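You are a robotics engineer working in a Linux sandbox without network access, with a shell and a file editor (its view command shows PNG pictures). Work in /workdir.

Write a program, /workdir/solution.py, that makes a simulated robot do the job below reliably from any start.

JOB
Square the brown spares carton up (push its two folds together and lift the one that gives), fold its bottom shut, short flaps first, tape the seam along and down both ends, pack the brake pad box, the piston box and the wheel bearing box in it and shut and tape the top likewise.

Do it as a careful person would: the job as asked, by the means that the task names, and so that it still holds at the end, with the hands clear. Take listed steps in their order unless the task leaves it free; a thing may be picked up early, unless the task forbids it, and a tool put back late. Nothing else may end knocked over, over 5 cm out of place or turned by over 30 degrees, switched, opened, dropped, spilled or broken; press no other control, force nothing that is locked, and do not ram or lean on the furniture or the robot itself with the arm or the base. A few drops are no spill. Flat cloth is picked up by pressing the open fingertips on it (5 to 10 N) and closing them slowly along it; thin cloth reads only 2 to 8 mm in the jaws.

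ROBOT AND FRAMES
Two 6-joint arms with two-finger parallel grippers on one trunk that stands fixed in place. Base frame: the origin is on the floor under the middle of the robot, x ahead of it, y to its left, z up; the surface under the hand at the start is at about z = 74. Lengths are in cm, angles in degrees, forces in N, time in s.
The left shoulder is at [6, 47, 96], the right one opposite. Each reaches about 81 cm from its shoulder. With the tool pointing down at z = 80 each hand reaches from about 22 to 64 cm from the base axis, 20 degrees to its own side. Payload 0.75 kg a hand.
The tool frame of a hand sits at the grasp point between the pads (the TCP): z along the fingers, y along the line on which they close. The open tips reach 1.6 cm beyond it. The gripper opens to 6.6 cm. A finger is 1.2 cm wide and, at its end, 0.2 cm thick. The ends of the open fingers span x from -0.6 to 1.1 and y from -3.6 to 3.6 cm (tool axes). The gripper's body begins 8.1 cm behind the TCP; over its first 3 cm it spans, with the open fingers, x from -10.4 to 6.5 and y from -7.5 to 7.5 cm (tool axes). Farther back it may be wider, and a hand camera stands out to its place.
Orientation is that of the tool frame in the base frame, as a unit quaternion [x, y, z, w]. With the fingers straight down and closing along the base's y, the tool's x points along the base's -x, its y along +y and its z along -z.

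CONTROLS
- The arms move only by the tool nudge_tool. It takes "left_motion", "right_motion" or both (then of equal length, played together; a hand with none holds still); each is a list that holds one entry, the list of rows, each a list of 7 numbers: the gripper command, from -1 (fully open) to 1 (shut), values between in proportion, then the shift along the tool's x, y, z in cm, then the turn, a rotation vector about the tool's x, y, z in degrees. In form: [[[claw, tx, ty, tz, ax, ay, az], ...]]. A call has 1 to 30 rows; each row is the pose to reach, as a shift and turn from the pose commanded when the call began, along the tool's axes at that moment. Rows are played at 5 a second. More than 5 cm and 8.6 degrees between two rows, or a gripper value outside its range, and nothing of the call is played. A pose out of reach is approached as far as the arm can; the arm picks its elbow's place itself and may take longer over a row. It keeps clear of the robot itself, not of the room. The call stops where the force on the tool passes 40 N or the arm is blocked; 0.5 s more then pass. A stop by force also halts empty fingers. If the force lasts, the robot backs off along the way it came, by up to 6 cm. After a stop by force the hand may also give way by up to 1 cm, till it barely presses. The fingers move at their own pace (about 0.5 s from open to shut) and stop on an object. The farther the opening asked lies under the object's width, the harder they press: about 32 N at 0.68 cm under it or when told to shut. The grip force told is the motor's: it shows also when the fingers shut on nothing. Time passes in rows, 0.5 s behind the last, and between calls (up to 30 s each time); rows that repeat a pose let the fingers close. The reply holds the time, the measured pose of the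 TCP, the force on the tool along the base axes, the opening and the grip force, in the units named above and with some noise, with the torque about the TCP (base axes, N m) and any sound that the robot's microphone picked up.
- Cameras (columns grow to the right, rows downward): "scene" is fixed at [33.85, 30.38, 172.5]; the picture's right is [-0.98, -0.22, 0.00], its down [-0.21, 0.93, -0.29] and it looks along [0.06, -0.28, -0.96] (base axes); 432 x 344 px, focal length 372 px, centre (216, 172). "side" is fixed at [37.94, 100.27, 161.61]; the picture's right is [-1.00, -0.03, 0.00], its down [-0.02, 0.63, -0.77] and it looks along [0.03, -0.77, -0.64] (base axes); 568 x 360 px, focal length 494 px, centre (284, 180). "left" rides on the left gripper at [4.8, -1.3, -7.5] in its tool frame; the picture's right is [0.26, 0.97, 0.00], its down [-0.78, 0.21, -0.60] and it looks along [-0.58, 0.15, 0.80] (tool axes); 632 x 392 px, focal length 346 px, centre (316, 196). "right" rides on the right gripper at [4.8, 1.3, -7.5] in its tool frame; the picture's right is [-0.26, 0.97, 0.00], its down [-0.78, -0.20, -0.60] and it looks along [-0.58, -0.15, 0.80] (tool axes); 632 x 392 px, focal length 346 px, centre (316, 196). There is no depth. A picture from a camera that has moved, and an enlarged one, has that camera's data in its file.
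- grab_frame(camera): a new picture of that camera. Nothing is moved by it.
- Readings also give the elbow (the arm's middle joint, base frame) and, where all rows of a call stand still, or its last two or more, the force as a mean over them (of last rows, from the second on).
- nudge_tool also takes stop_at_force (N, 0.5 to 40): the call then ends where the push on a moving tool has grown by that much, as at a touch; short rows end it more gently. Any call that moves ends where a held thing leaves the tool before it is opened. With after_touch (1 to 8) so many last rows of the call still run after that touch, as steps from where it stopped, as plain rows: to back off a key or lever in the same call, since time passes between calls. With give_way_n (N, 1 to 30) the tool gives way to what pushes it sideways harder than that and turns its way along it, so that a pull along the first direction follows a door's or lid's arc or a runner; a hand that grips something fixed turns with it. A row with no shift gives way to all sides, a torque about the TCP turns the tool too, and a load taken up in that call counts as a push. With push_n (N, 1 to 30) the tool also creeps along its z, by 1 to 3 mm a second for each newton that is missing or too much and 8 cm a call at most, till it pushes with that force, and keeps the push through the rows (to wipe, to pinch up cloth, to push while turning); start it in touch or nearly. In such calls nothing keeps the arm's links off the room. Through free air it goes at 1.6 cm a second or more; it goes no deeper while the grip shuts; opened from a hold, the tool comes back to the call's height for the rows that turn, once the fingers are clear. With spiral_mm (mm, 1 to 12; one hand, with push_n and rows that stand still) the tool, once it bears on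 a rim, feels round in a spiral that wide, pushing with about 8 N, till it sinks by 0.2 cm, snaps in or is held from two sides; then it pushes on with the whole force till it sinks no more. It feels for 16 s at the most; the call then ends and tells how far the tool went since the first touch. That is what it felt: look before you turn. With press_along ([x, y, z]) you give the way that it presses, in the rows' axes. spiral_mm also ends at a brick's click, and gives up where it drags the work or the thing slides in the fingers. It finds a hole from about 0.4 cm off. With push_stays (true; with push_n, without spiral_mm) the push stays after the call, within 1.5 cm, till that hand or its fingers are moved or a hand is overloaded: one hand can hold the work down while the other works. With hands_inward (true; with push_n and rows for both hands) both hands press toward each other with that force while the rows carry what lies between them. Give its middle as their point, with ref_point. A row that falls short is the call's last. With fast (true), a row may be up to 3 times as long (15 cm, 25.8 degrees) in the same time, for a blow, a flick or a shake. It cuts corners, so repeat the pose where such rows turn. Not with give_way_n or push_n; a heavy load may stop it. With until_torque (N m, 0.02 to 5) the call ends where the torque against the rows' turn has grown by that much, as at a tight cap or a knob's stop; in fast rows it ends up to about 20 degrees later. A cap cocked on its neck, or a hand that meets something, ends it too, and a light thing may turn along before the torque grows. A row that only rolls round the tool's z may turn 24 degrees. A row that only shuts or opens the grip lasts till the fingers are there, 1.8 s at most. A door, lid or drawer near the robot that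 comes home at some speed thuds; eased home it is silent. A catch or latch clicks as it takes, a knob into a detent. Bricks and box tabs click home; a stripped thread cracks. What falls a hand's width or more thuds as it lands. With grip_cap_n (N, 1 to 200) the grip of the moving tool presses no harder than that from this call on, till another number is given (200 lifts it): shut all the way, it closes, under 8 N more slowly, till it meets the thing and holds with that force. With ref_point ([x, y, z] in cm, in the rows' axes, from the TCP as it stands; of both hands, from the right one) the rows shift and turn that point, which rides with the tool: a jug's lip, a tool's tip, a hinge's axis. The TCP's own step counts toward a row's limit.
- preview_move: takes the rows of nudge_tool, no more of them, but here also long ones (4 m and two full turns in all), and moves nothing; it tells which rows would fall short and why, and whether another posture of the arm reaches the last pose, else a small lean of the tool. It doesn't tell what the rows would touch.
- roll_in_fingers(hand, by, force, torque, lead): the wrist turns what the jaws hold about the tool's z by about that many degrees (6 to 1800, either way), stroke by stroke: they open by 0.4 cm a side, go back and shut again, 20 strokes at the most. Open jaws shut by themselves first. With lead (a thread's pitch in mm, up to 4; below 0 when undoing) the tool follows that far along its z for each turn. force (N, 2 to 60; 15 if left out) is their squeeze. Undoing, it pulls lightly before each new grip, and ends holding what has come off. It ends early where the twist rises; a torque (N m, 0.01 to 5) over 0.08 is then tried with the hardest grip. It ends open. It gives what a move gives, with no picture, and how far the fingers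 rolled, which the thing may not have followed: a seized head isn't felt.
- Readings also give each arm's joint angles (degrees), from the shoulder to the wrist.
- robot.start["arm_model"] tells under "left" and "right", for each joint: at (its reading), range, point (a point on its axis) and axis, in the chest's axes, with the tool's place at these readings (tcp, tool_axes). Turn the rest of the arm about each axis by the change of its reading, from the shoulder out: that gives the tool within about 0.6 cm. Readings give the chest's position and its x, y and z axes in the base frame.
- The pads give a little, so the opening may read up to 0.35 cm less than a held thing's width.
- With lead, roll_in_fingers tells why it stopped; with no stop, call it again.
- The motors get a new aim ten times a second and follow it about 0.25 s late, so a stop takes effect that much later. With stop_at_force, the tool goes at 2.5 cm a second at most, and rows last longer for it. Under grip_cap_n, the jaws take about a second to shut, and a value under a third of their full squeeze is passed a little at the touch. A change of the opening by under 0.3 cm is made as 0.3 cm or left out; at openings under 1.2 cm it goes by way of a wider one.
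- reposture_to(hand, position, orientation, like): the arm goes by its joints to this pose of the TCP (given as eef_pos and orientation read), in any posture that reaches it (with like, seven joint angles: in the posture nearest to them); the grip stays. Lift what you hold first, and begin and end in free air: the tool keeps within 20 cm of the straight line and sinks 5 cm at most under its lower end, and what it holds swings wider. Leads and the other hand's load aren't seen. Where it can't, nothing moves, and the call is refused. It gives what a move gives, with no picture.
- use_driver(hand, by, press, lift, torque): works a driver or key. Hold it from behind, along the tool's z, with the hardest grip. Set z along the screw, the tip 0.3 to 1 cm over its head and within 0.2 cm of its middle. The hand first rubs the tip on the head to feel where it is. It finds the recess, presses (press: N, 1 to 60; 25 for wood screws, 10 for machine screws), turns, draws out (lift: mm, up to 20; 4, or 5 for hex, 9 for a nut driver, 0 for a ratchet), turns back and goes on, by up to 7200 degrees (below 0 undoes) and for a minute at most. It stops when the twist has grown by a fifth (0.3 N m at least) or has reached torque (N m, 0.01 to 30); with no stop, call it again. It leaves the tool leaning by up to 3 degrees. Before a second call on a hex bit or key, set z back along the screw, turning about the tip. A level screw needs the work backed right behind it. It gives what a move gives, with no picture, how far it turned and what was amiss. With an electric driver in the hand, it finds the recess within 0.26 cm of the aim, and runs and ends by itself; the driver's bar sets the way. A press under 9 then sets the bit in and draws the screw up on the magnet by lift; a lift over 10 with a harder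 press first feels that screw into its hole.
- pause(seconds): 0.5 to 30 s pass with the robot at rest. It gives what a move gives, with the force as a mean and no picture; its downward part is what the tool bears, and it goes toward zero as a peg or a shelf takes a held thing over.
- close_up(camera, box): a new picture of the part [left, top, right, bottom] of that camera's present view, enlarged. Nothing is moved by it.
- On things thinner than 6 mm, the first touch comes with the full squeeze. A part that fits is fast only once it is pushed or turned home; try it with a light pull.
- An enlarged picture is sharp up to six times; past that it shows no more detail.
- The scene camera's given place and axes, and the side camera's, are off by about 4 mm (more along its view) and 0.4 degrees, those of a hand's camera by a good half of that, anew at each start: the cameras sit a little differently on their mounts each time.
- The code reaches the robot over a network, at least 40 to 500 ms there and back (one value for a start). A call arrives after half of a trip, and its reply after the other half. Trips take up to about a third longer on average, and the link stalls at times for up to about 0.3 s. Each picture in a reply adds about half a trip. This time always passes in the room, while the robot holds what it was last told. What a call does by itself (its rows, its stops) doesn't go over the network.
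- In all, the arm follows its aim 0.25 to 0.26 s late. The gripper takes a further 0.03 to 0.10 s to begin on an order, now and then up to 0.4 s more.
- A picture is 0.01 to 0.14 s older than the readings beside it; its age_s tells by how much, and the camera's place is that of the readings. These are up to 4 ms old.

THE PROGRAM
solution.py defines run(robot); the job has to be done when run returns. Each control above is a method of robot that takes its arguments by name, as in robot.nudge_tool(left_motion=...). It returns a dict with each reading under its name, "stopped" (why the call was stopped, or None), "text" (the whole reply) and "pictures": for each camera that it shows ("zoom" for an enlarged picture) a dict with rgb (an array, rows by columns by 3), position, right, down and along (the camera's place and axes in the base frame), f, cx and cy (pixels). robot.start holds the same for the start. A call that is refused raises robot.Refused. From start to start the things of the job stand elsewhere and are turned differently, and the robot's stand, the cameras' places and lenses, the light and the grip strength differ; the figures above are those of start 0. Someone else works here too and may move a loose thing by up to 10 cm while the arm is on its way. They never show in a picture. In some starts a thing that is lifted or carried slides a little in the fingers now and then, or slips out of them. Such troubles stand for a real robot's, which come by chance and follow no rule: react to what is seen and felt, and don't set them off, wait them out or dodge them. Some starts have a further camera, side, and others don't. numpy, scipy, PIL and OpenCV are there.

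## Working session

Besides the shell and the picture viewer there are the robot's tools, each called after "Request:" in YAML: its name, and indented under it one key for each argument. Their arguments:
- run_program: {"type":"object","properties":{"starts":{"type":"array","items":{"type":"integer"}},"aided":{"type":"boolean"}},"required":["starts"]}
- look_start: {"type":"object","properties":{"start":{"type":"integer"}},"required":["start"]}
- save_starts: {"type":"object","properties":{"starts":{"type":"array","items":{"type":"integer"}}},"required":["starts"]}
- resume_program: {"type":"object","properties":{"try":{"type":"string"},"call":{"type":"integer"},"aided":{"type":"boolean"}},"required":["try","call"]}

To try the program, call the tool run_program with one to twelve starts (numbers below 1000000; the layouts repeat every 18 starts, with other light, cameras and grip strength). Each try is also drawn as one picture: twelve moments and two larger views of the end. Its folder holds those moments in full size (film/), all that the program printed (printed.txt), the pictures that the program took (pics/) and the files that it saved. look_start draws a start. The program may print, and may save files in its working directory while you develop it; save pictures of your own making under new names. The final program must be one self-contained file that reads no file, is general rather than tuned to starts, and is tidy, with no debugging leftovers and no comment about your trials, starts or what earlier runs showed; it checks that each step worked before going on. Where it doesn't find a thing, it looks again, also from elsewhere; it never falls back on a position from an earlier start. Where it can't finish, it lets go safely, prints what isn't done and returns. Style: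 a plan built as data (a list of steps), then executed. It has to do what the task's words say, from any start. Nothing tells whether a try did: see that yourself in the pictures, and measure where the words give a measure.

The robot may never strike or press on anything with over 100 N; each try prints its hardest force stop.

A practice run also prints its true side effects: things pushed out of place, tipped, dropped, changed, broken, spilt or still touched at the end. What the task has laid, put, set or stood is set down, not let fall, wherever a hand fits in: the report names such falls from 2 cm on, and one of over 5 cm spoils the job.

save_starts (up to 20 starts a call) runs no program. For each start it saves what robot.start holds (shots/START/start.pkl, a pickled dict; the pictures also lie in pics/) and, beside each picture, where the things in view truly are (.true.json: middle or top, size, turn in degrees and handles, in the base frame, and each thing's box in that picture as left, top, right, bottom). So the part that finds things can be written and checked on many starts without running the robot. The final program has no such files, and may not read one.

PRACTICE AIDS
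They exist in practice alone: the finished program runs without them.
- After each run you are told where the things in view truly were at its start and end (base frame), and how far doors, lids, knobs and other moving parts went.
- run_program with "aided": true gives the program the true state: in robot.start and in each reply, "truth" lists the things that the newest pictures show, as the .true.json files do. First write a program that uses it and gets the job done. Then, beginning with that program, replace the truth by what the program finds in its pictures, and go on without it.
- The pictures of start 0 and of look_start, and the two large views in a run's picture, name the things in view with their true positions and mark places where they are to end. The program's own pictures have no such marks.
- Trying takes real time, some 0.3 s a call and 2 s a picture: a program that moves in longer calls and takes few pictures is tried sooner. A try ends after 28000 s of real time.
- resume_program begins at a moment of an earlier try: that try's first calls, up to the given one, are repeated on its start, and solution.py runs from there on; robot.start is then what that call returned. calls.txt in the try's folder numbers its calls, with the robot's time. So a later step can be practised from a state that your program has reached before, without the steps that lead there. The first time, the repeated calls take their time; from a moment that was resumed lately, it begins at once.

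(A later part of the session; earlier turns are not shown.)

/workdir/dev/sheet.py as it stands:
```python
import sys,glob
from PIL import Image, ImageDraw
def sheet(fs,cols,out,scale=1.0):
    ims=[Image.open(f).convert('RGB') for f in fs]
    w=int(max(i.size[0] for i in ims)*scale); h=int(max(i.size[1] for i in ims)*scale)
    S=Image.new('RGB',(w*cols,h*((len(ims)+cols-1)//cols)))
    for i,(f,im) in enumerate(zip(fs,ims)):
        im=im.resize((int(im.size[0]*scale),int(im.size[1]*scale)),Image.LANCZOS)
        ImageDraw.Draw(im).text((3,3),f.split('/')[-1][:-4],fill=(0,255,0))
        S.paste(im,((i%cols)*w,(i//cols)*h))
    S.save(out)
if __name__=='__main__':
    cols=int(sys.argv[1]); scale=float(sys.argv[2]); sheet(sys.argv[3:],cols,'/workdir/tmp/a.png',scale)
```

```bash
cd /workdir && cat src/f_look.py src/e_fit.py; cat dev/peek.py; cat cal/load.py
```

```text
# --------------------------------------------------------------------------- looking
LEVEL = 74.0                                # the table top
FINGER_HULLS = vec([(x, y, z) for z, xs, ys in ((1.8, (-0.1, 1.2), (-0.1, 0.4)), (-4.6, (-2.9, 2.6), (0.3, 2.3)))
                    for x in xs for y in ys],
                   [(x, y, z) for z in (-4.4, -6.6) for x in (-2.9, 2.55) for y in (-0.2, 3)])
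# Camera places, for the left hand, and turns about the line of sight from which the arms are calibrated.
SIGHTINGS = ([(26, 14, 112, 0), (36, 26, 104, 35), (36, 12, 122, -30)],
             [(20, 12, 97, 100), (42, 14, 110, -110), (24, 32, 120, 150), (28, 20, 104, -150)],
             [(30, 10, 104, -70), (22, 24, 108, 70), (40, 22, 118, 130), (28, 12, 120, -140)])


def board_through(points, dice):
    """The block round the leaning board on which most of the points lie."""
    points, best = points[(points[:, 2] > LEVEL + 2) & (np.linalg.norm(points - (60, 0, LEVEL), axis=1) < 70)], []
    for a, b, c in points[dice.integers(len(points), size=(400, 3))]:
        normal = cross(b - a, c - a)
        if 0.2 < abs(normal[2]) / (np.linalg.norm(normal) + 1e-9) < 0.8:
            best = max(best, points[np.abs((points - a) @ unit(normal)) < 0.5], key=len)
    if len(best) < 40:
        raise Trouble('the leaflet was not seen')
    best = best[np.linalg.norm(best - np.median(best, axis=0), axis=1) < 25]
    axes = frame(np.linalg.svd(best - best.mean(0), full_matrices=False)[2][2], y=Z)
    low, high = (best @ axes).min(0), (best @ axes).max(0)
    return Block(axes @ (low + high) / 2, axes, (high - low) / 2 * (1, 1, 0) + (3, 3, 0.4))


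class Looker(Mover):
    """Takes pictures with the hand cameras, and calibrates the arms by them."""

    def __init__(self, robot):
        super().__init__(robot)
        self.lens = {hand: View(arm, robot.start['pictures'][hand]).on_hand for hand, arm in self.arms.items()}
        self.blocks['unknown'] = [Block(vec(50, 0, 77), np.eye(3), vec(32, 90, 6))]
        self.blocks['leaflet'] = [Block(vec(78, 0, 88), turn(Y, 25), vec(16, 90, 20))]

    def snap(self, hand):
        """A picture, with masks for what the robot hides and for what lies behind the work."""
        view = View(self.arms[hand], self.robot.grab_frame(camera=hand)['pictures'][hand])
        p, R = view.tool
        fingers = FINGER_HULLS + self.width(hand) / 2 * Y
        other = self.arms[OTHER[hand]]
        balls = [(middle, radius) for middle, radius in zip(*balls_of(other, other.joints, other.claw))
                 if (middle - view.place) @ view.axes[:, 2] > radius]
        view.hidden = cover(view, [p + hull * (1, side, 1) @ R.T for hull in fingers for side in (1, -1)]
                            + [middle + CORNERS * (radius, radius, 0) @ view.axes.T for middle, radius in balls])
        rows, columns = np.indices(view.hidden.shape)
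        ground = view.on_level(np.c_[columns.ravel(), rows.ravel()], LEVEL).reshape(*rows.shape, 3)
        view.backdrop = cover(view, hulls_of(self.blocks['leaflet'])) | (np.abs(ground[..., :2] - (45, 0)) > (35, 85)).any(-1)
        return view

    def viewpoint(self, hand, place, target, spin=0):
        """The camera at that place, with the target in the part of the picture that the fingers leave free."""
        sight = unit(target - place)
        down = turn(sight, spin) @ (unit((target - self.arms[hand].shoulder) * (1, 1, 0)) + Z)
        at, axes = self.lens[hand]
        return Way(place, frame(sight, y=down) @ (axes @ turn(X, 12)).T, OPEN, at=at)

    def views_from(self, hand, viewpoints):
        """A picture from the first of the viewpoints that the hand, if idle, can get to, as a list of one or none."""
        for way in [] if self.arms[hand].hold or self.arms[hand].force.any() else viewpoints:
            with suppress(NoRoom):
                goal = self.posture_for(hand, [way], room=10)
                if self.gauge(hand, claw=OPEN)(goal) > 2.5:
                    self.travel(hand, goal, OPEN)
                    self.glide(hand, goal)
                    return [self.snap(hand)]
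        return []

    def views_over(self, hand, target, height=42, back=13, swing=0):
        """A picture from above the target, from the side of the hand's shoulder."""
        toward = about_z(swing) @ unit((self.arms[hand].shoulder - target) * (1, 1, 0))
        return self.views_from(hand, (self.viewpoint(hand, target + (back + more) * toward + (height - less) * Z, target, spin)
                                      for more, less in ((0, 0), (6, 2), (12, 4), (20, 6), (-6, 0), (28, 8))
                                      for spin in (0, 50, -50, 180)))

    def calibrate(self):
        """Finds the errors of both arms' readings from many pictures of the leaflet, and where that stands."""
        for hand, arm in self.arms.items():
            for lift in (4, 8, 2):
                with suppress(self.robot.Refused):
                    self.swing(hand, arm.aim - vec(0, lift, 0, 0, 0, 0))
                    break
        target, views = vec(70, -10, 86), []
        for sightings in SIGHTINGS:
            for hand, side in SIDES.items():
                for x, y, z, spin in sightings:
                    views += self.views_from(hand, (self.viewpoint(hand, vec(x - out, (y + out) * side, z), target, spin + more)
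                                                    for out in (0, 4, 8) for more in (0, 25, -25)))
            bundle = Bundle(views)
            commanded = [arm.aim - arm.offset for arm in self.arms.values()]
            miss = bundle.adjust(list(self.arms.values()))
            for arm, q in zip(self.arms.values(), commanded):
                arm.aim = q + arm.offset
            target = np.median(bundle.points, axis=0)
            useful = [view.arm.name for view, count in zip(views, np.bincount(bundle.view)) if count > 60]
            if miss < 0.15 and min(map(useful.count, HANDS)) >= 6:
                self.blocks['leaflet'] = [board_through(bundle.points, self.dice)]
                for arm in self.arms.values():
                    arm.white = white_in(view for view in views if view.arm is arm)
                return
        raise Trouble('the arms could not be calibrated')

# --------------------------------------------------------------------------- fitting shapes to pictures
# Hue, its tolerance, and the least strength of colour with which a pixel counts.
COLOURS = {'card': (3, 11, 0.07), 'tape': (1, 10, 0.2), 'red': (-26, 13, 0.06), 'yellow': (21, 8, 0.1), 'blue': (186, 22, 0.07)}
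PLAY = cv2.getStructuringElement(cv2.MORPH_ELLIPSE, (35, 35))   # how far an outline may be off, in pixels


def cover(view, hulls):
    """The pixels that the convex hulls cover."""
    mask = np.zeros(view.rgb.shape[:2], np.uint8)
    for hull in hulls:
        points = np.clip(view.pixels(hull), -2000, 2000)
        cv2.fillConvexPoly(mask, cv2.convexHull(np.int32(np.round(16 * points))), 1, shift=4)
    return mask


def likeness(view, colours):
    """For each pixel from 1, has one of the colours, over 0, cannot tell, to -1, has not."""
    hue, strength, light = view.tints
    score = np.full(hue.shape, -1, np.float32)
    for colour in colours:
        middle, spread, least = COLOURS[colour]
        fits = np.abs(wrap(hue - middle)) < spread + 0.3 / (strength + 0.01)
        level = np.maximum(least, 0.45 * cv2.dilate(np.float32(strength * fits * (light > 0.2)), np.ones((5, 5))))
        score = np.maximum(score, np.where(fits, np.clip((strength / level - 1) * 2.5, -1, 1), -1))
    return np.float32(score * np.clip((light - 0.1) / 0.1, 0, 1))


def redness(view):
    """Scores for the red of the gun's handle in the hand's shadow. The darkest pixels tell nothing."""
    red, green, blue = np.moveaxis(view.colours(1), -1, 0)
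    total = red + green + blue
    score = np.clip(12 * ((red - green - np.maximum(green - blue, 0)) / (total + 45) - 0.2), -1, 1)
    return np.where(score > 0, score, score * np.clip(total / 50 - 0.5, 0, 1))


def filled(score):
    """The scores with each patch of colour filled out to its convex outline, over print and labels."""
    joined = cv2.morphologyEx(np.uint8(score > 0.5), cv2.MORPH_OPEN, np.ones((2, 2)))
    for outline in cv2.findContours(cv2.dilate(joined, np.ones((3, 3))), cv2.RETR_EXTERNAL, cv2.CHAIN_APPROX_SIMPLE)[0]:
        inside = cv2.fillConvexPoly(np.zeros_like(joined), cv2.convexHull(outline), 1)
        score[cv2.erode(inside, np.ones((5, 5))) > 0] = 1
    return score


def patches(score):
    """The middles of the largest patches of a colour."""
    _, _, stats, middles = cv2.connectedComponentsWithStats(np.uint8(score > 0.5))
    return [middles[k] for k in 1 + np.argsort(-stats[1:, cv2.CC_STAT_AREA])[:3] if stats[k, cv2.CC_STAT_AREA] > 200]


def merit(scores, masks):
    return sum(cv2.sumElems(cv2.copyTo(score, mask))[0] for score, mask in zip(scores, masks))


class Fit:
    """The values with which the masks of a shape, one for each picture of scores, cover its colour best."""

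    def __init__(self, scores, masks, guess, steps, doubt=lambda *values: 0):
        self.scores, self.masks, self.values, self.doubt = scores, masks, vec(*guess), doubt
        for size in (4, 1, 0.3):
            simplex = self.values + size * np.vstack([np.zeros(len(steps)), np.diag(steps)])
            self.values = minimize(lambda values: -self.merit(values), self.values, method='Nelder-Mead',
                                   options={'initial_simplex': simplex, 'xatol': 0.1 * size, 'fatol': 1e9, 'maxfev': 250}).x
        self.best = self.merit(self.values)

    def merit(self, values):
        return merit(self.scores, self.masks(*values)) - self.doubt(*values)

    @cached_property
    def misfit(self):
        """The share of the pixels near the outline that speak against it."""
        wrong = told = 1.0
        for score, mask in zip(self.scores, self.masks(*self.values)):
            inside = cv2.morphologyEx(mask, cv2.MORPH_CLOSE, np.ones((5, 5)))
            near, far = (cv2.morphologyEx(inside, cv2.MORPH_GRADIENT, np.ones((n, n))) > 0 for n in (5, 17))
            agreed = (score * (2.0 * inside - 1))[far & ~near]
            wrong, told = wrong - agreed[agreed < 0].sum(), told + np.abs(agreed).sum()
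        return wrong / told

    def firmness(self, changes):
        """The least number of pixels that speak against changing any one value by that much."""
        return min(self.best - self.merit(self.values + way * change) for change in np.diag(changes) for way in (-1, 1))
from PIL import Image
def run(robot):
    r=robot.start; L=open('log.txt','w')
    print({k:r[k] for k in r if k.endswith(('eef_pos','contact_force','width')) or k in('clock','stopped','heard')},file=L)
    ims=[]; T={}
    for c in ('scene','side','left','right'):
        try: g=robot.grab_frame(camera=c)
        except robot.Refused: continue
        p=g['pictures'][c]
        for t in g.get('truth',[]): T[t['name']]=t
        if c in('scene','side'):
            import numpy as np
            d=np.array([40,-9,82])-p['position']; z=d@p['along']; u=p['cx']+p['f']*(d@p['right'])/z; v=p['cy']+p['f']*(d@p['down'])/z; H,W=p['rgb'].shape[:2]; q=22*p['f']/z
            p=robot.close_up(camera=c,box=[int(x) for x in (max(0,u-q*W/H),max(0,v-q),min(W,u+q*W/H),min(H,v+q))])['pictures']['zoom']
        Image.fromarray(p['rgb']).save(f'k_{c}.png')
    for n,t in T.items():
        if 'flap' not in n: print(n,t.get('centre'),t.get('yaw'),t.get('now'),t.get('handles'),file=L)
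import pickle,time,glob,sys,types,builtins
for f in sorted(glob.glob('/workdir/src/[a-y]_*.py')): exec(compile(open(f).read(),f.split('/')[-1],'exec'))
from PIL import Image
np.set_printoptions(precision=2, suppress=True, linewidth=170)
def fm(v, n=1): return '(' + ' '.join(f'{x:.{n}f}' for x in np.ravel(v)) + ')'
G=globals()
class U(pickle.Unpickler):
    def find_class(s,m,n): return G[n] if n in G and 'run_path' in m else super().find_class(m,n)
class Fake:
    Refused=KeyError
    def __init__(s,k=0): s.start=pickle.load(open(f'/workdir/shots/{k}/start.pkl','rb'))
W=Job(Fake())
def load(run):
    run=glob.glob(f'/workdir/runs/{run}*')[0] if '_start' not in run else '/workdir/runs/'+run
    import os
    if os.path.exists(f'{run}/views.pkl'): arms,vlog,W.bare=U(open(f'{run}/views.pkl','rb')).load()
    else:
        vlog=[]; f=open(f'{run}/views2.pkl','rb')
        while f.peek(1):
            d=U(f).load()
            if 'bare' in d: W.bare=d['bare']
            else: vlog.append(d)
    for d in vlog: d['view'].locate()
    return {d['n']:d for d in vlog}
def at(d):
    W.blocks=dict(d['blocks'])
    for n,(s,f) in d['things'].items(): 
        if n==CARTON and isinstance(f.wall,str): f=Form(f.stance, 90, *{'open': (0, 0, 0), 'shorts in':(51,0,0),'front in': (85, 28, 0), 'folded': (85, 28, 28), 'pressed': (85, 51, 51), 'shut': (85, 90, 90)}[f.wall])
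        W.things[n].spot,W.things[n].form=s,f
    return d['view']
def outline(view,hulls,img=None,col=(0,255,0)):
    img=view.rgb.copy() if img is None else img; m=cover(view,hulls)
    cv2.drawContours(img,cv2.findContours(m,cv2.RETR_LIST,cv2.CHAIN_APPROX_NONE)[0],-1,col,1); return img
def grey(score): return np.uint8(127*(1+score[...,None]*np.ones(3)))
def sheet(ims,cols,scale=1):
    ims=[cv2.resize(i,None,fx=scale,fy=scale,interpolation=cv2.INTER_AREA) for i in ims]; ims+=[0*ims[0]]*(-len(ims)%cols)
    Image.fromarray(np.vstack([np.hstack(ims[i:i+cols]) for i in range(0,len(ims),cols)])).save('/workdir/tmp/a.png')
def show(L,items,cols=4,scale=0.5):
    ims=[]
    for n,name in items:
        v=at(L[n]); t=W.things[name]; h=L[n]['hold']
        hulls=[v.tool[0]+h.points(x)@v.tool[1].T for x in t.shape] if h else t.spot.holds(t.shape) if t.spot else []
        ims+=[outline(v,hulls),outline(v,hulls,grey(W.scores(t,[v],hulls)[0]))]
    sheet(ims,cols,scale)
_load=load
def load(run):
    L=_load(run); d=glob.glob(f'/workdir/runs/{run}*')[0] if '_start' not in run else '/workdir/runs/'+run; w={}
    for e in L.values():
        v=e['view']
        if not hasattr(v.arm,'white'):
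            h=v.arm.name
            if h not in w: w[h]=white_in(types.SimpleNamespace(rgb=np.array(Image.open(f).convert('RGB'))) for f in sorted(glob.glob(f'{d}/pics/*_{h}.png'))[1:8])
            v.arm.white=w[h]
        v.__dict__.pop('tints',None)
    return L
```

```bash
cd /workdir && ls runs/161_start150/pics | grep png | sed -n 25,60p | tr '\n' ' '; echo; sed -n 108,150p runs/161_start150/calls.txt | cut -c1-140
```

```text
093_left.png 096_right.png 101_left.png 104_left.png 108_right.png 111_left.png 118_left.png 125_left.png 130_left.png 139_left.png 146_left.png 152_left.png 157_left.png 161_right.png 164_right.png 167_left.png 170_left.png 175_left.png 180_left.png 184_right.png 187_right.png 191_left.png 195_left.png 199_left.png 205_left.png 208_right.png 211_right.png 216_left.png 219_left.png 224_left.png 230_left.png 233_right.png 236_right.png 241_left.png 244_left.png 248_left.png 
108 218.2 s nudge_tool
109 219.9 s nudge_tool
110 226.8 s nudge_tool
111 229.9 s nudge_tool
112 230.9 s nudge_tool
113 231.9 s nudge_tool
114 232.1 s grab_frame
115 234.7 s nudge_tool
116 236.6 s nudge_tool
117 238.4 s nudge_tool
118 244.4 s nudge_tool
119 245.4 s nudge_tool
120 245.6 s grab_frame
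121 254.6 s nudge_tool
122 255.6 s nudge_tool
123 256.5 s nudge_tool
124 257.5 s nudge_tool
125 257.8 s grab_frame
126 260.1 s nudge_tool
127 262.3 s nudge_tool
128 267.4 s nudge_tool
129 268.3 s nudge_tool
130 268.6 s grab_frame
131 271.9 s nudge_tool
132 272.9 s nudge_tool
133 273.1 s grab_frame
134 275.6 s nudge_tool
135 276.6 s nudge_tool
136 276.8 s grab_frame
137 280.3 s nudge_tool
138 281.2 s nudge_tool
139 281.5 s grab_frame
140 283.9 s nudge_tool
141 284.9 s nudge_tool
142 285.1 s grab_frame
143 293.8 s nudge_tool
144 294.7 s nudge_tool
145 295.7 s nudge_tool
146 295.9 s grab_frame
147 298.3 s nudge_tool
148 300.5 s nudge_tool
149 305.6 s nudge_tool
150 306.6 s nudge_tool
```

```bash
cd /workdir && P=runs/161_start150/pics; python3 dev/sheet.py 3 0.6 $P/125_left.png $P/130_left.png $P/139_left.png $P/146_left.png $P/152_left.png $P/157_left.png $P/167_left.png $P/170_left.png $P/180_left.png
```

```text
(no output)
```

View /workdir/tmp/a.png

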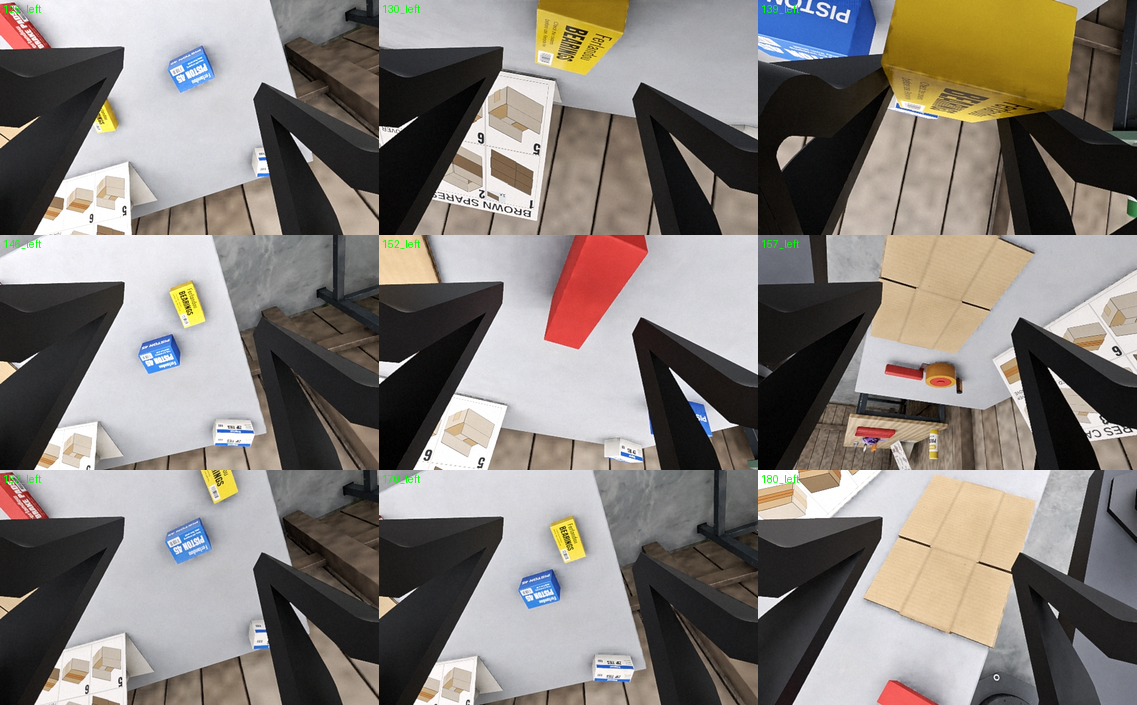

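```bash
cd /workdir && P=runs/161_start150/pics; ls $P | grep png | sed -n 15,30p | tr '\n' ' '; python3 dev/sheet.py 4 0.45 $(ls $P/*.png | sed -n 21,31p) $P/161_right.png $P/164_right.png $P/175_left.png $P/187_right.png $P/199_left.png; ls runs/161_start150; head -c 1500 runs/161_start150/*.txt | head -5
```

```text
046_right.png 050_right.png 054_right.png 058_right.png 062_right.png 067_left.png 071_left.png 074_left.png 078_right.png 083_left.png 093_left.png 096_right.png 101_left.png 104_left.png 108_right.png 111_left.png calls.txt
film
film.png
pics
printed.txt
solution.py
==> runs/161_start150/calls.txt <==
1 1.0 s reposture_to
2 2.0 s reposture_to
3 4.8 s nudge_tool
4 5.8 s nudge_tool
```

View /workdir/tmp/a.png

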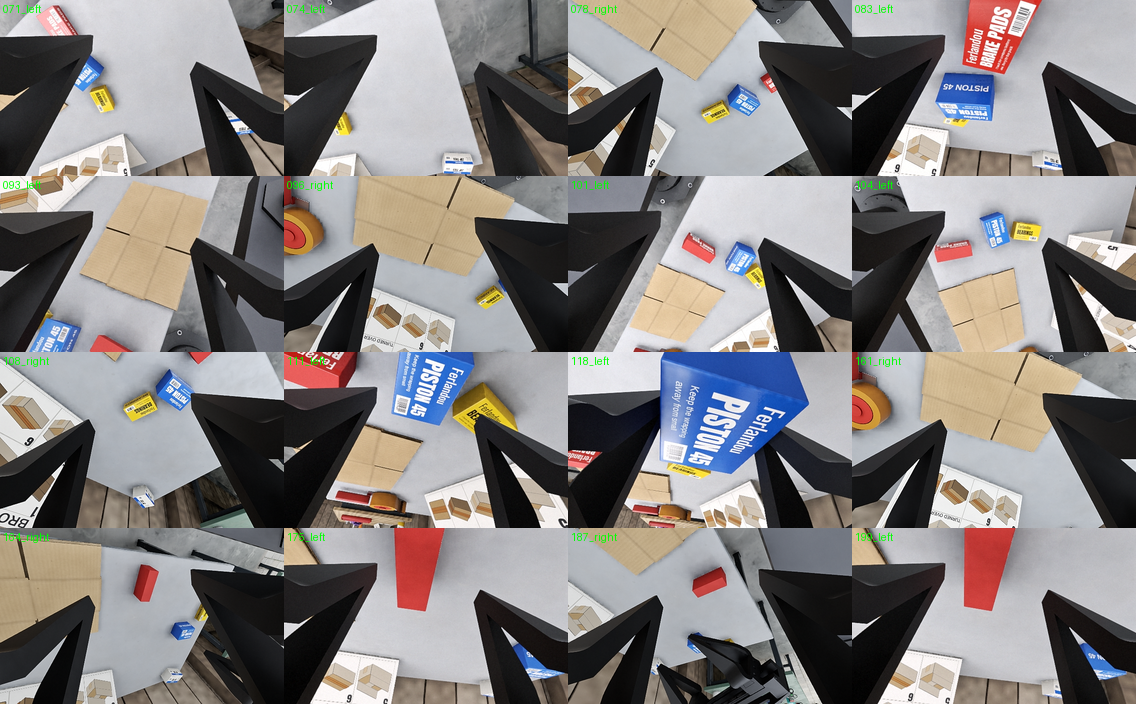

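```bash
cd /workdir && sed -n 76,96p runs/161_start150/calls.txt; cat runs/161_start150/pics/083_left.json | head -c 600; cp dev/peek.py solution.py
```

```text
76 153.6 s nudge_tool
77 153.9 s grab_frame
78 161.3 s nudge_tool
79 163.3 s nudge_tool
80 164.2 s nudge_tool
81 164.5 s grab_frame
82 167.3 s nudge_tool
83 168.3 s nudge_tool
84 168.5 s grab_frame
85 172.0 s nudge_tool
86 172.9 s nudge_tool
87 173.2 s grab_frame
88 179.1 s nudge_tool
89 180.1 s nudge_tool
90 180.3 s grab_frame
91 182.3 s nudge_tool
92 185.1 s nudge_tool
93 186.7 s nudge_tool
94 190.3 s nudge_tool
95 191.2 s nudge_tool
96 191.5 s grab_frame
{"position": [23.35, 3.33, 88.45], "right": [-0.0868, 0.991, -0.1021], "down": [0.5413, 0.133, 0.8302], "along": [0.8363, 0.0167, -0.548], "f": 346.3, "cx": 316.0, "cy": 196.0, "age_s": 0.127}
```

```bash
cd /workdir && paste <(grep grab_frame runs/161_start150/calls.txt | head -32) <(ls runs/161_start150/pics | grep png | grep -v ^000 | head -32) | tail -16; sed -n 64,76p runs/161_start150/calls.txt
```

```text
56 112.1 s grab_frame	071_left.png
59 116.1 s grab_frame	074_left.png
62 120.2 s grab_frame	078_right.png
66 132.7 s grab_frame	083_left.png
74 150.5 s grab_frame	093_left.png
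77 153.9 s grab_frame	096_right.png
81 164.5 s grab_frame	101_left.png
84 168.5 s grab_frame	104_left.png
87 173.2 s grab_frame	108_right.png
90 180.3 s grab_frame	111_left.png
96 191.5 s grab_frame	118_left.png
102 202.4 s grab_frame	125_left.png
106 213.2 s grab_frame	130_left.png
114 232.1 s grab_frame	139_left.png
120 245.6 s grab_frame	146_left.png
125 257.8 s grab_frame	152_left.png
64 131.4 s nudge_tool
65 132.4 s nudge_tool
66 132.7 s grab_frame
67 134.6 s nudge_tool
68 139.0 s nudge_tool
69 141.2 s nudge_tool
70 143.3 s nudge_tool
71 144.7 s nudge_tool
72 149.3 s nudge_tool
73 150.3 s nudge_tool
74 150.5 s grab_frame
75 152.7 s nudge_tool
76 153.6 s nudge_tool
```

Request:
resume_program:
  try: "161_start150"
  call: 67
  aided: true

```text
start 150: the program ran to its end; ended at 137 s after 6 calls; force stops 0; side effects: spare pads is still touched; picture: runs/165_start150/film.png
truly, at the start (base frame, cm): brown spares carton middle [38.6, -24.8, 74.2], turned -87.0 degrees; brake pad box middle [33.4, 3.3, 75.5], turned 171.0 degrees; brown spares carton inside top [34.1, -25.0, 81.8], turned -87.0 degrees; piston box middle [45.3, 0.6, 76.6], turned -82.0 degrees; wheel bearing box middle [54.9, -2.2, 75.4], turned -18.0 degrees; brown spares carton back wall middle [39.3, -39.8, 75.1], turned to 178.0 degrees (shut 90.0, open 0.0); brown spares carton back bottom flap middle [30.4, -40.2, 75.1], turned to 0.0 degrees (shut 90.0, open 0.0); brown spares carton left wall middle [38.4, -21.8, 74.8], turned to 2.0 degrees (shut 90.0, open 0.0); brown spares carton front bottom flap middle [29.7, -25.2, 74.2], turned to 0.0 degrees (shut 90.0, open 0.0); brown spares carton left bottom flap middle [29.9, -22.2, 74.8], turned to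 0.0 degrees (shut 90.0, open 0.0); brown spares carton back top flap middle [48.1, -39.3, 75.1], turned to 0.0 degrees (shut 90.0, open 0.0); brown spares carton front top flap middle [47.4, -24.4, 74.2], turned to 0.0 degrees (shut 90.0, open 0.0); brown spares carton left top flap middle [46.9, -21.4, 74.8], turned to 0.0 degrees (shut 90.0, open 0.0); red tape gun middle [49.4, -63.5, 76.9], turned 0.0 degrees
truly, at the end (base frame, cm): brown spares carton middle [38.6, -24.8, 74.2], turned -87.0 degrees; brake pad box middle [32.9, -3.9, 75.5], turned 170.0 degrees; brown spares carton inside top [34.1, -25.0, 81.8], turned -87.0 degrees; piston box middle [45.3, 0.6, 76.6], turned -82.0 degrees; wheel bearing box middle [54.9, -2.2, 75.4], turned -18.0 degrees; brown spares carton left wall middle [38.4, -21.8, 74.8], turned to 2.0 degrees (shut 90.0, open 0.0); brown spares carton left bottom flap middle [29.9, -22.2, 74.8], turned to 0.0 degrees (shut 90.0, open 0.0); brown spares carton left top flap middle [46.9, -21.4, 74.8], turned to 0.0 degrees (shut 90.0, open 0.0); brown spares carton front bottom flap middle [29.7, -25.2, 74.2], turned to 0.0 degrees (shut 90.0, open 0.0); brown spares carton front top flap middle [47.4, -24.4, 74.2], turned to 0.0 degrees (shut 90.0, open 0.0); brown spares carton back wall middle [39.3, -39.8, 75.1], turned to 178.0 degrees (shut 90.0, open 0.0); brown spares carton back bottom flap middle [30.4, -40.2, 75.1], turned to 0.0 degrees (shut 90.0, open 0.0); brown spares carton back top flap middle [48.1, -39.3, 75.1], turned to 0.0 degrees (shut 90.0, open 0.0)
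truly, parts that move: brown spares carton back wall turns from 90 (shut) to 0 (open) degrees: 178 at the start, 178 to 178 on the way, 178 at the end; brown spares carton back bottom flap turns from 90 (shut) to 0 (open) degrees: 0 at the start, 0 to 0 on the way, 0 at the end; brown spares carton left wall turns from 90 (shut) to 0 (open) degrees: 2 at the start, 2 to 2 on the way, 2 at the end; brown spares carton front bottom flap turns from 90 (shut) to 0 (open) degrees: 0 at the start, 0 to 0 on the way, 0 at the end; brown spares carton left bottom flap turns from 90 (shut) to 0 (open) degrees: 0 at the start, 0 to 0 on the way, 0 at the end; brown spares carton back top flap turns from 90 (shut) to 0 (open) degrees: 0 at the start, 0 to 0 on the way, 0 at the end; brown spares carton front top flap turns from 90 (shut) to 0 (open) degrees: 0 at the start, 0 to 0 on the way, 0 at the end; brown spares carton left top flap turns from 90 (shut) to 0 (open) degrees: 0 at the start, 0 to 0 on the way, 0 at the end
```

Request:
resume_program:
  try: "161_start150"
  call: 68
  aided: true

```text
start 150: the program ran to its end; ended at 142 s after 6 calls; force stops 0; side effects: none; picture: runs/166_start150/film.png
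truly, at the start (base frame, cm): brown spares carton middle [38.6, -24.8, 74.2], turned -87.0 degrees; brake pad box middle [33.4, 3.3, 75.5], turned 171.0 degrees; brown spares carton inside top [34.1, -25.0, 81.8], turned -87.0 degrees; piston box middle [45.3, 0.6, 76.6], turned -82.0 degrees; wheel bearing box middle [54.9, -2.2, 75.4], turned -18.0 degrees; brown spares carton back wall middle [39.3, -39.8, 75.1], turned to 178.0 degrees (shut 90.0, open 0.0); brown spares carton back bottom flap middle [30.4, -40.2, 75.1], turned to 0.0 degrees (shut 90.0, open 0.0); brown spares carton left wall middle [38.4, -21.8, 74.8], turned to 2.0 degrees (shut 90.0, open 0.0); brown spares carton front bottom flap middle [29.7, -25.2, 74.2], turned to 0.0 degrees (shut 90.0, open 0.0); brown spares carton left bottom flap middle [29.9, -22.2, 74.8], turned to 0.0 degrees (shut 90.0, open 0.0); brown spares carton back top flap middle [48.1, -39.3, 75.1], turned to 0.0 degrees (shut 90.0, open 0.0); brown spares carton front top flap middle [47.4, -24.4, 74.2], turned to 0.0 degrees (shut 90.0, open 0.0); brown spares carton left top flap middle [46.9, -21.4, 74.8], turned to 0.0 degrees (shut 90.0, open 0.0); red tape gun middle [49.4, -63.5, 76.9], turned 0.0 degrees
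truly, at the end (base frame, cm): brown spares carton middle [38.6, -24.8, 74.2], turned -87.0 degrees; brake pad box middle [33.5, -0.9, 76.5], turned 174.0 degrees; brown spares carton inside top [34.1, -25.0, 81.8], turned -87.0 degrees; piston box middle [45.3, 0.6, 76.6], turned -82.0 degrees; wheel bearing box middle [54.9, -2.2, 75.4], turned -18.0 degrees; brown spares carton left wall middle [38.4, -21.8, 74.8], turned to 2.0 degrees (shut 90.0, open 0.0); brown spares carton left bottom flap middle [29.9, -22.2, 74.8], turned to 0.0 degrees (shut 90.0, open 0.0); brown spares carton left top flap middle [46.9, -21.4, 74.8], turned to 0.0 degrees (shut 90.0, open 0.0); brown spares carton front bottom flap middle [29.7, -25.2, 74.2], turned to 0.0 degrees (shut 90.0, open 0.0); brown spares carton front top flap middle [47.4, -24.4, 74.2], turned to 0.0 degrees (shut 90.0, open 0.0); brown spares carton back wall middle [39.3, -39.8, 75.1], turned to 178.0 degrees (shut 90.0, open 0.0); brown spares carton back bottom flap middle [30.4, -40.2, 75.1], turned to 0.0 degrees (shut 90.0, open 0.0); brown spares carton back top flap middle [48.1, -39.3, 75.1], turned to 0.0 degrees (shut 90.0, open 0.0)
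truly, parts that move: brown spares carton back wall turns from 90 (shut) to 0 (open) degrees: 178 at the start, 178 to 178 on the way, 178 at the end; brown spares carton back bottom flap turns from 90 (shut) to 0 (open) degrees: 0 at the start, 0 to 0 on the way, 0 at the end; brown spares carton left wall turns from 90 (shut) to 0 (open) degrees: 2 at the start, 2 to 2 on the way, 2 at the end; brown spares carton front bottom flap turns from 90 (shut) to 0 (open) degrees: 0 at the start, 0 to 0 on the way, 0 at the end; brown spares carton left bottom flap turns from 90 (shut) to 0 (open) degrees: 0 at the start, 0 to 0 on the way, 0 at the end; brown spares carton back top flap turns from 90 (shut) to 0 (open) degrees: 0 at the start, 0 to 0 on the way, 0 at the end; brown spares carton front top flap turns from 90 (shut) to 0 (open) degrees: 0 at the start, 0 to 0 on the way, 0 at the end; brown spares carton left top flap turns from 90 (shut) to 0 (open) degrees: 0 at the start, 0 to 0 on the way, 0 at the end
```

```bash
cd /workdir && cat runs/165_start150/log.txt runs/166_start150/log.txt | grep -v "carton\|gun" | cut -c1-400; python3 dev/sheet.py 2 0.7 runs/165_start150/k_left.png runs/165_start150/k_scene.png runs/166_start150/k_left.png runs/166_start150/k_scene.png
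```

```text
{'stopped': None, 'clock': 134.6, 'left_eef_pos': [33.06, 1.54, 78.76], 'left_contact_force': [-7.5, 7.4, 23.1], 'left_gripper_width': 6.54, 'right_eef_pos': [35.42, -21.91, 108.02], 'right_contact_force': [-1.8, -1.5, -0.6], 'right_gripper_width': 6.6}
brake pad box [32.9, -3.9, 75.5] 170.0 None None
piston box [45.3, 0.6, 76.6] -82.0 None None
wheel bearing box [54.9, -2.2, 75.4] -18.0 None None
{'stopped': None, 'clock': 139.0, 'left_eef_pos': [33.45, 2.7, 76.73], 'left_contact_force': [0.0, -2.3, 2.2], 'left_gripper_width': 0.0, 'right_eef_pos': [35.42, -21.9, 108.02], 'right_contact_force': [-2.0, -1.6, -0.9], 'right_gripper_width': 6.6}
brake pad box [33.5, -0.9, 76.5] 174.0 None None
piston box [45.3, 0.6, 76.6] -82.0 None None
wheel bearing box [54.9, -2.2, 75.4] -18.0 None None
```

View /workdir/tmp/a.png

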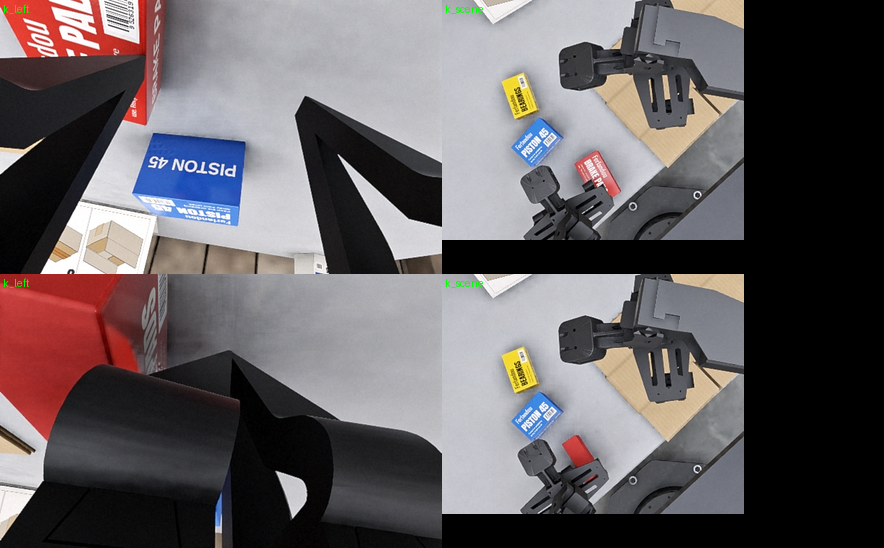

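```bash
cd /workdir && cp old/final_161.py solution.py; sed -n 95,266p src/b_arm.py
```

```text
        def torques(place, push):
            return np.einsum('ij,ij->i', axes, np.cross(place - points, push)) / 100

        elbow, wrist = points[2], points[3]
        weight = np.zeros(6)
        for joints, mass, middle in ((2, 0.8, 0.3 * self.shoulder + 0.7 * elbow), (3, 0.73, 0.4 * elbow + 0.6 * wrist),
                                     (5, 0.12, wrist + 4 * R[:, 2]), (6, 0.6, wrist + R @ vec(-1, 0, 9.5))):
            weight[:joints] += torques(middle, -9.81 * mass * Z)[:joints]
        outside = torques(p + R @ at, -force)
        if self.load:
            outside += torques(p + R @ self.load[1], -9.81 * self.load[0] * Z)
        stick = STICK + STICK_PER_LOAD * np.abs(weight + outside)
        p, R = self.pose_of(q - self.offset - SAG * weight - GIVE * outside + lean * stick + self.trim)
        return p - self.shift, R


class Rig:
    """Both arms: turns waypoints into calls and keeps the books on what was commanded."""

    def __init__(self, robot):
        self.robot, self.heard = robot, ''
        self.arms = {hand: Arm(hand) for hand in HANDS}
        self.take(robot.start)
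        for arm in self.arms.values():
            self.resync(arm)

    def take(self, reply):
        self.reply = reply
        self.heard += str(reply.get('heard') or '')
        for hand, arm in self.arms.items():
            angles = reply[hand + '_joint angles']
            rough = vec(*angles[:2], *angles[3:])
            p, R = self.read_pose(hand)
            exact = arm.nearest(p + arm.shift, R, rough)
            arm.read = exact if exact is not None and np.abs(exact - rough).max() < 0.6 else rough
        return reply

    def read_pose(self, hand):
        return vec(*self.reply[hand + '_eef_pos']), Rotation.from_quat(self.reply[hand + '_orientation']).as_matrix()

    def resync(self, arm):
        arm.sent, arm.aim = self.read_pose(arm.name), arm.joints
        arm.trim, arm.lean, arm.force = np.zeros(6), np.zeros(6), np.zeros(3)

    def astray(self, hand):
        """How far a hand's working point stands from where it was sent."""
        arm = self.arms[hand]
        p, R = arm.pose_of(arm.aim)
        return arm.point(arm.at) - p - R @ arm.at

    def width(self, hand):
        return self.reply[hand + '_gripper_width']

    def rows_through(self, paths, speed, spin, begin=None):
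        """For each hand the rows (joints, claw, force, at) through its waypoints; the hands keep in step."""
        rows = {hand: [] for hand in paths}
        now = {hand: (arm.aim if begin is None else begin, arm.claw, arm.force, arm.at)
               for hand, arm in self.arms.items() if hand in paths}
        for leg in range(max(map(len, paths.values()))):
            legs, count = {}, 1
            for hand, ways in paths.items():
                way = ways[leg] if leg < len(ways) else Way(None, force=now[hand][2], at=now[hand][3])
                at = np.zeros(3) if way.at is None else way.at
                p, R = self.arms[hand].pose_of(now[hand][0])
                start = p + R @ at
                shift = np.zeros(3) if way.p is None else way.p - start
                twist = np.zeros(3) if way.R is None else turn_of(way.R @ R.T)
                travel = np.linalg.norm(shift) + np.linalg.norm(at) * math.radians(np.linalg.norm(twist))
                count = max(count, math.ceil(travel / speed), math.ceil(np.linalg.norm(twist) / spin))
                legs[hand] = way, at, start, R, shift, twist
            for hand, (way, at, start, R, shift, twist) in legs.items():
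                arm, (q, claw, force, _) = self.arms[hand], now[hand]
                claw = claw if way.claw is None else way.claw
                goal = np.zeros(3) if way.force is None else way.force
                for k in np.arange(1, count + 1) / count:
                    axes = turn_by(k * twist) @ R
                    q = arm.nearest(start + k * shift - axes @ at, axes, q)
                    if q is None or arm.room(q) < 1.5:
                        raise NoRoom(f'the {hand} arm cannot reach {np.round(start + k * shift)}')
                    rows[hand].append((q, claw, force + k * (goal - force), at))
                now[hand] = rows[hand][-1]
        return rows

    def move(self, paths, speed=3.0, spin=6.0, hold=0, **options):
        """Moves the hands through their waypoints, in cm and degrees a row."""
        rows = self.rows_through(paths, speed, spin)
        self.play({hand: steps + steps[-1:] * hold for hand, steps in rows.items()}, **options)

    def glide(self, hand, goals, step=4.0):
        """Turns the joints evenly from goal to goal, which is safe where the wrist passes through straight."""
        arm, rows = self.arms[hand], []
        q = arm.aim
        for goal in np.atleast_2d(goals):
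            count = max(1, math.ceil(np.abs(goal - q).max() / step))
            rows += [(q + k / count * (goal - q), arm.claw, np.zeros(3), np.zeros(3)) for k in range(1, count + 1)]
            q = goal
        self.play({hand: rows})

    def play(self, rows, **options):
        poses = {}
        for hand, steps in rows.items():
            arm, poses[hand] = self.arms[hand], []
            for q, claw, force, at in steps:
                arm.lean = np.clip(arm.lean + (q - arm.aim) / 0.08, -1, 1)
                arm.aim, arm.claw, arm.force, arm.at = q, claw, force, at
                poses[hand].append((*arm.command_for(q, arm.lean, force, at), claw))
        self.send(poses, **options)

    def send(self, poses, **options):
        """Sends commanded poses, split where a step would be too long for one row."""
        steps, last = [], {hand: self.arms[hand].sent for hand in poses}
        for row in zip(*poses.values()):
            goal = dict(zip(poses, row))
            twist = {hand: turn_of(goal[hand][1] @ last[hand][1].T) for hand in goal}
            count = math.ceil(max(max(np.linalg.norm(goal[hand][0] - last[hand][0]) / 4.8,
                                      np.linalg.norm(twist[hand]) / 8.3, 0.1) for hand in goal))
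            for k in np.arange(1, count + 1) / count:
                steps.append({hand: (last[hand][0] + k * (p - last[hand][0]), turn_by(k * twist[hand]) @ last[hand][1], claw)
                              for hand, (p, _, claw) in goal.items()})
            last = goal
        for first in range(0, len(steps), 30):
            batch, motion = steps[first:first + 30], {}
            for hand in poses:
                p0, R0 = self.arms[hand].sent
                motion[hand + '_motion'] = [[[float(v) for v in (claw, *R0.T @ (p - p0), *turn_of(R0.T @ R))]
                                             for p, R, claw in (step[hand] for step in batch)]]
                self.arms[hand].sent = batch[-1][hand][:2]
            reply = self.take(self.robot.nudge_tool(**motion, **options))
            if 'thing left' in str(reply['stopped']) and not any(self.arms[hand].hold for hand in poses):
                return self.go_on(steps[first + int(re.search(r'row (\d+)', reply['text'])[1]) - 1:], options)
            if reply['stopped'] or 'out of reach' in reply['text']:
                for hand in HANDS if reply['stopped'] else poses:
                    self.resync(self.arms[hand])
                raise Trouble(reply['stopped']) if reply['stopped'] else FellShort('a move was out of reach')

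    def go_on(self, steps, options):
        """Takes up a move that was stopped because something that both fingers merely touched has left them."""
        poses = {hand: [step.get(hand, (*arm.sent, arm.claw)) for step in steps] for hand, arm in self.arms.items()}
        for hand, arm in self.arms.items():
            arm.sent = self.read_pose(hand)
        self.send(poses, **options)

    def settle(self, *hands, within=0.15, tries=3):
        """Trims the commands of hands in free air until they stand where they were sent."""
        for _ in range(tries):
            rows = {}
            for hand in hands:
                arm = self.arms[hand]
                if np.linalg.norm(self.astray(hand)) > within:
                    miss = arm.aim - arm.joints
                    onward = miss * arm.lean > 0
                    arm.trim = arm.trim + np.where(onward, 0.8, 0.5) * miss
                    arm.lean = np.where(np.abs(miss) > 0.1, np.sign(miss), arm.lean)
                    rows[hand] = [(arm.aim, arm.claw, arm.force, arm.at)]
            if not rows:
                return
            self.play(rows)

    def swing(self, hand, q):
        """Takes an arm by its joints to the true joint angles q."""
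        arm = self.arms[hand]
        arm.trim, arm.force, arm.at = np.zeros(6), np.zeros(3), np.zeros(3)
        arm.lean = np.clip((q - arm.aim) / 0.08, -1, 1)
        p, R = arm.command_for(q, arm.lean, arm.force, arm.at)
        like = [float(v) for v in (*q[:2], 0, *q[2:])]
        reply = self.take(self.robot.reposture_to(hand=hand, position=p.tolist(), like=like,
                                                  orientation=Rotation.from_matrix(R).as_quat().tolist()))
        arm.sent, arm.aim = (p, R), q
        if reply['stopped'] or np.abs(arm.joints - q).max() > 8:
            self.resync(arm)
            raise Trouble(f'the {hand} arm did not reach its posture')
```

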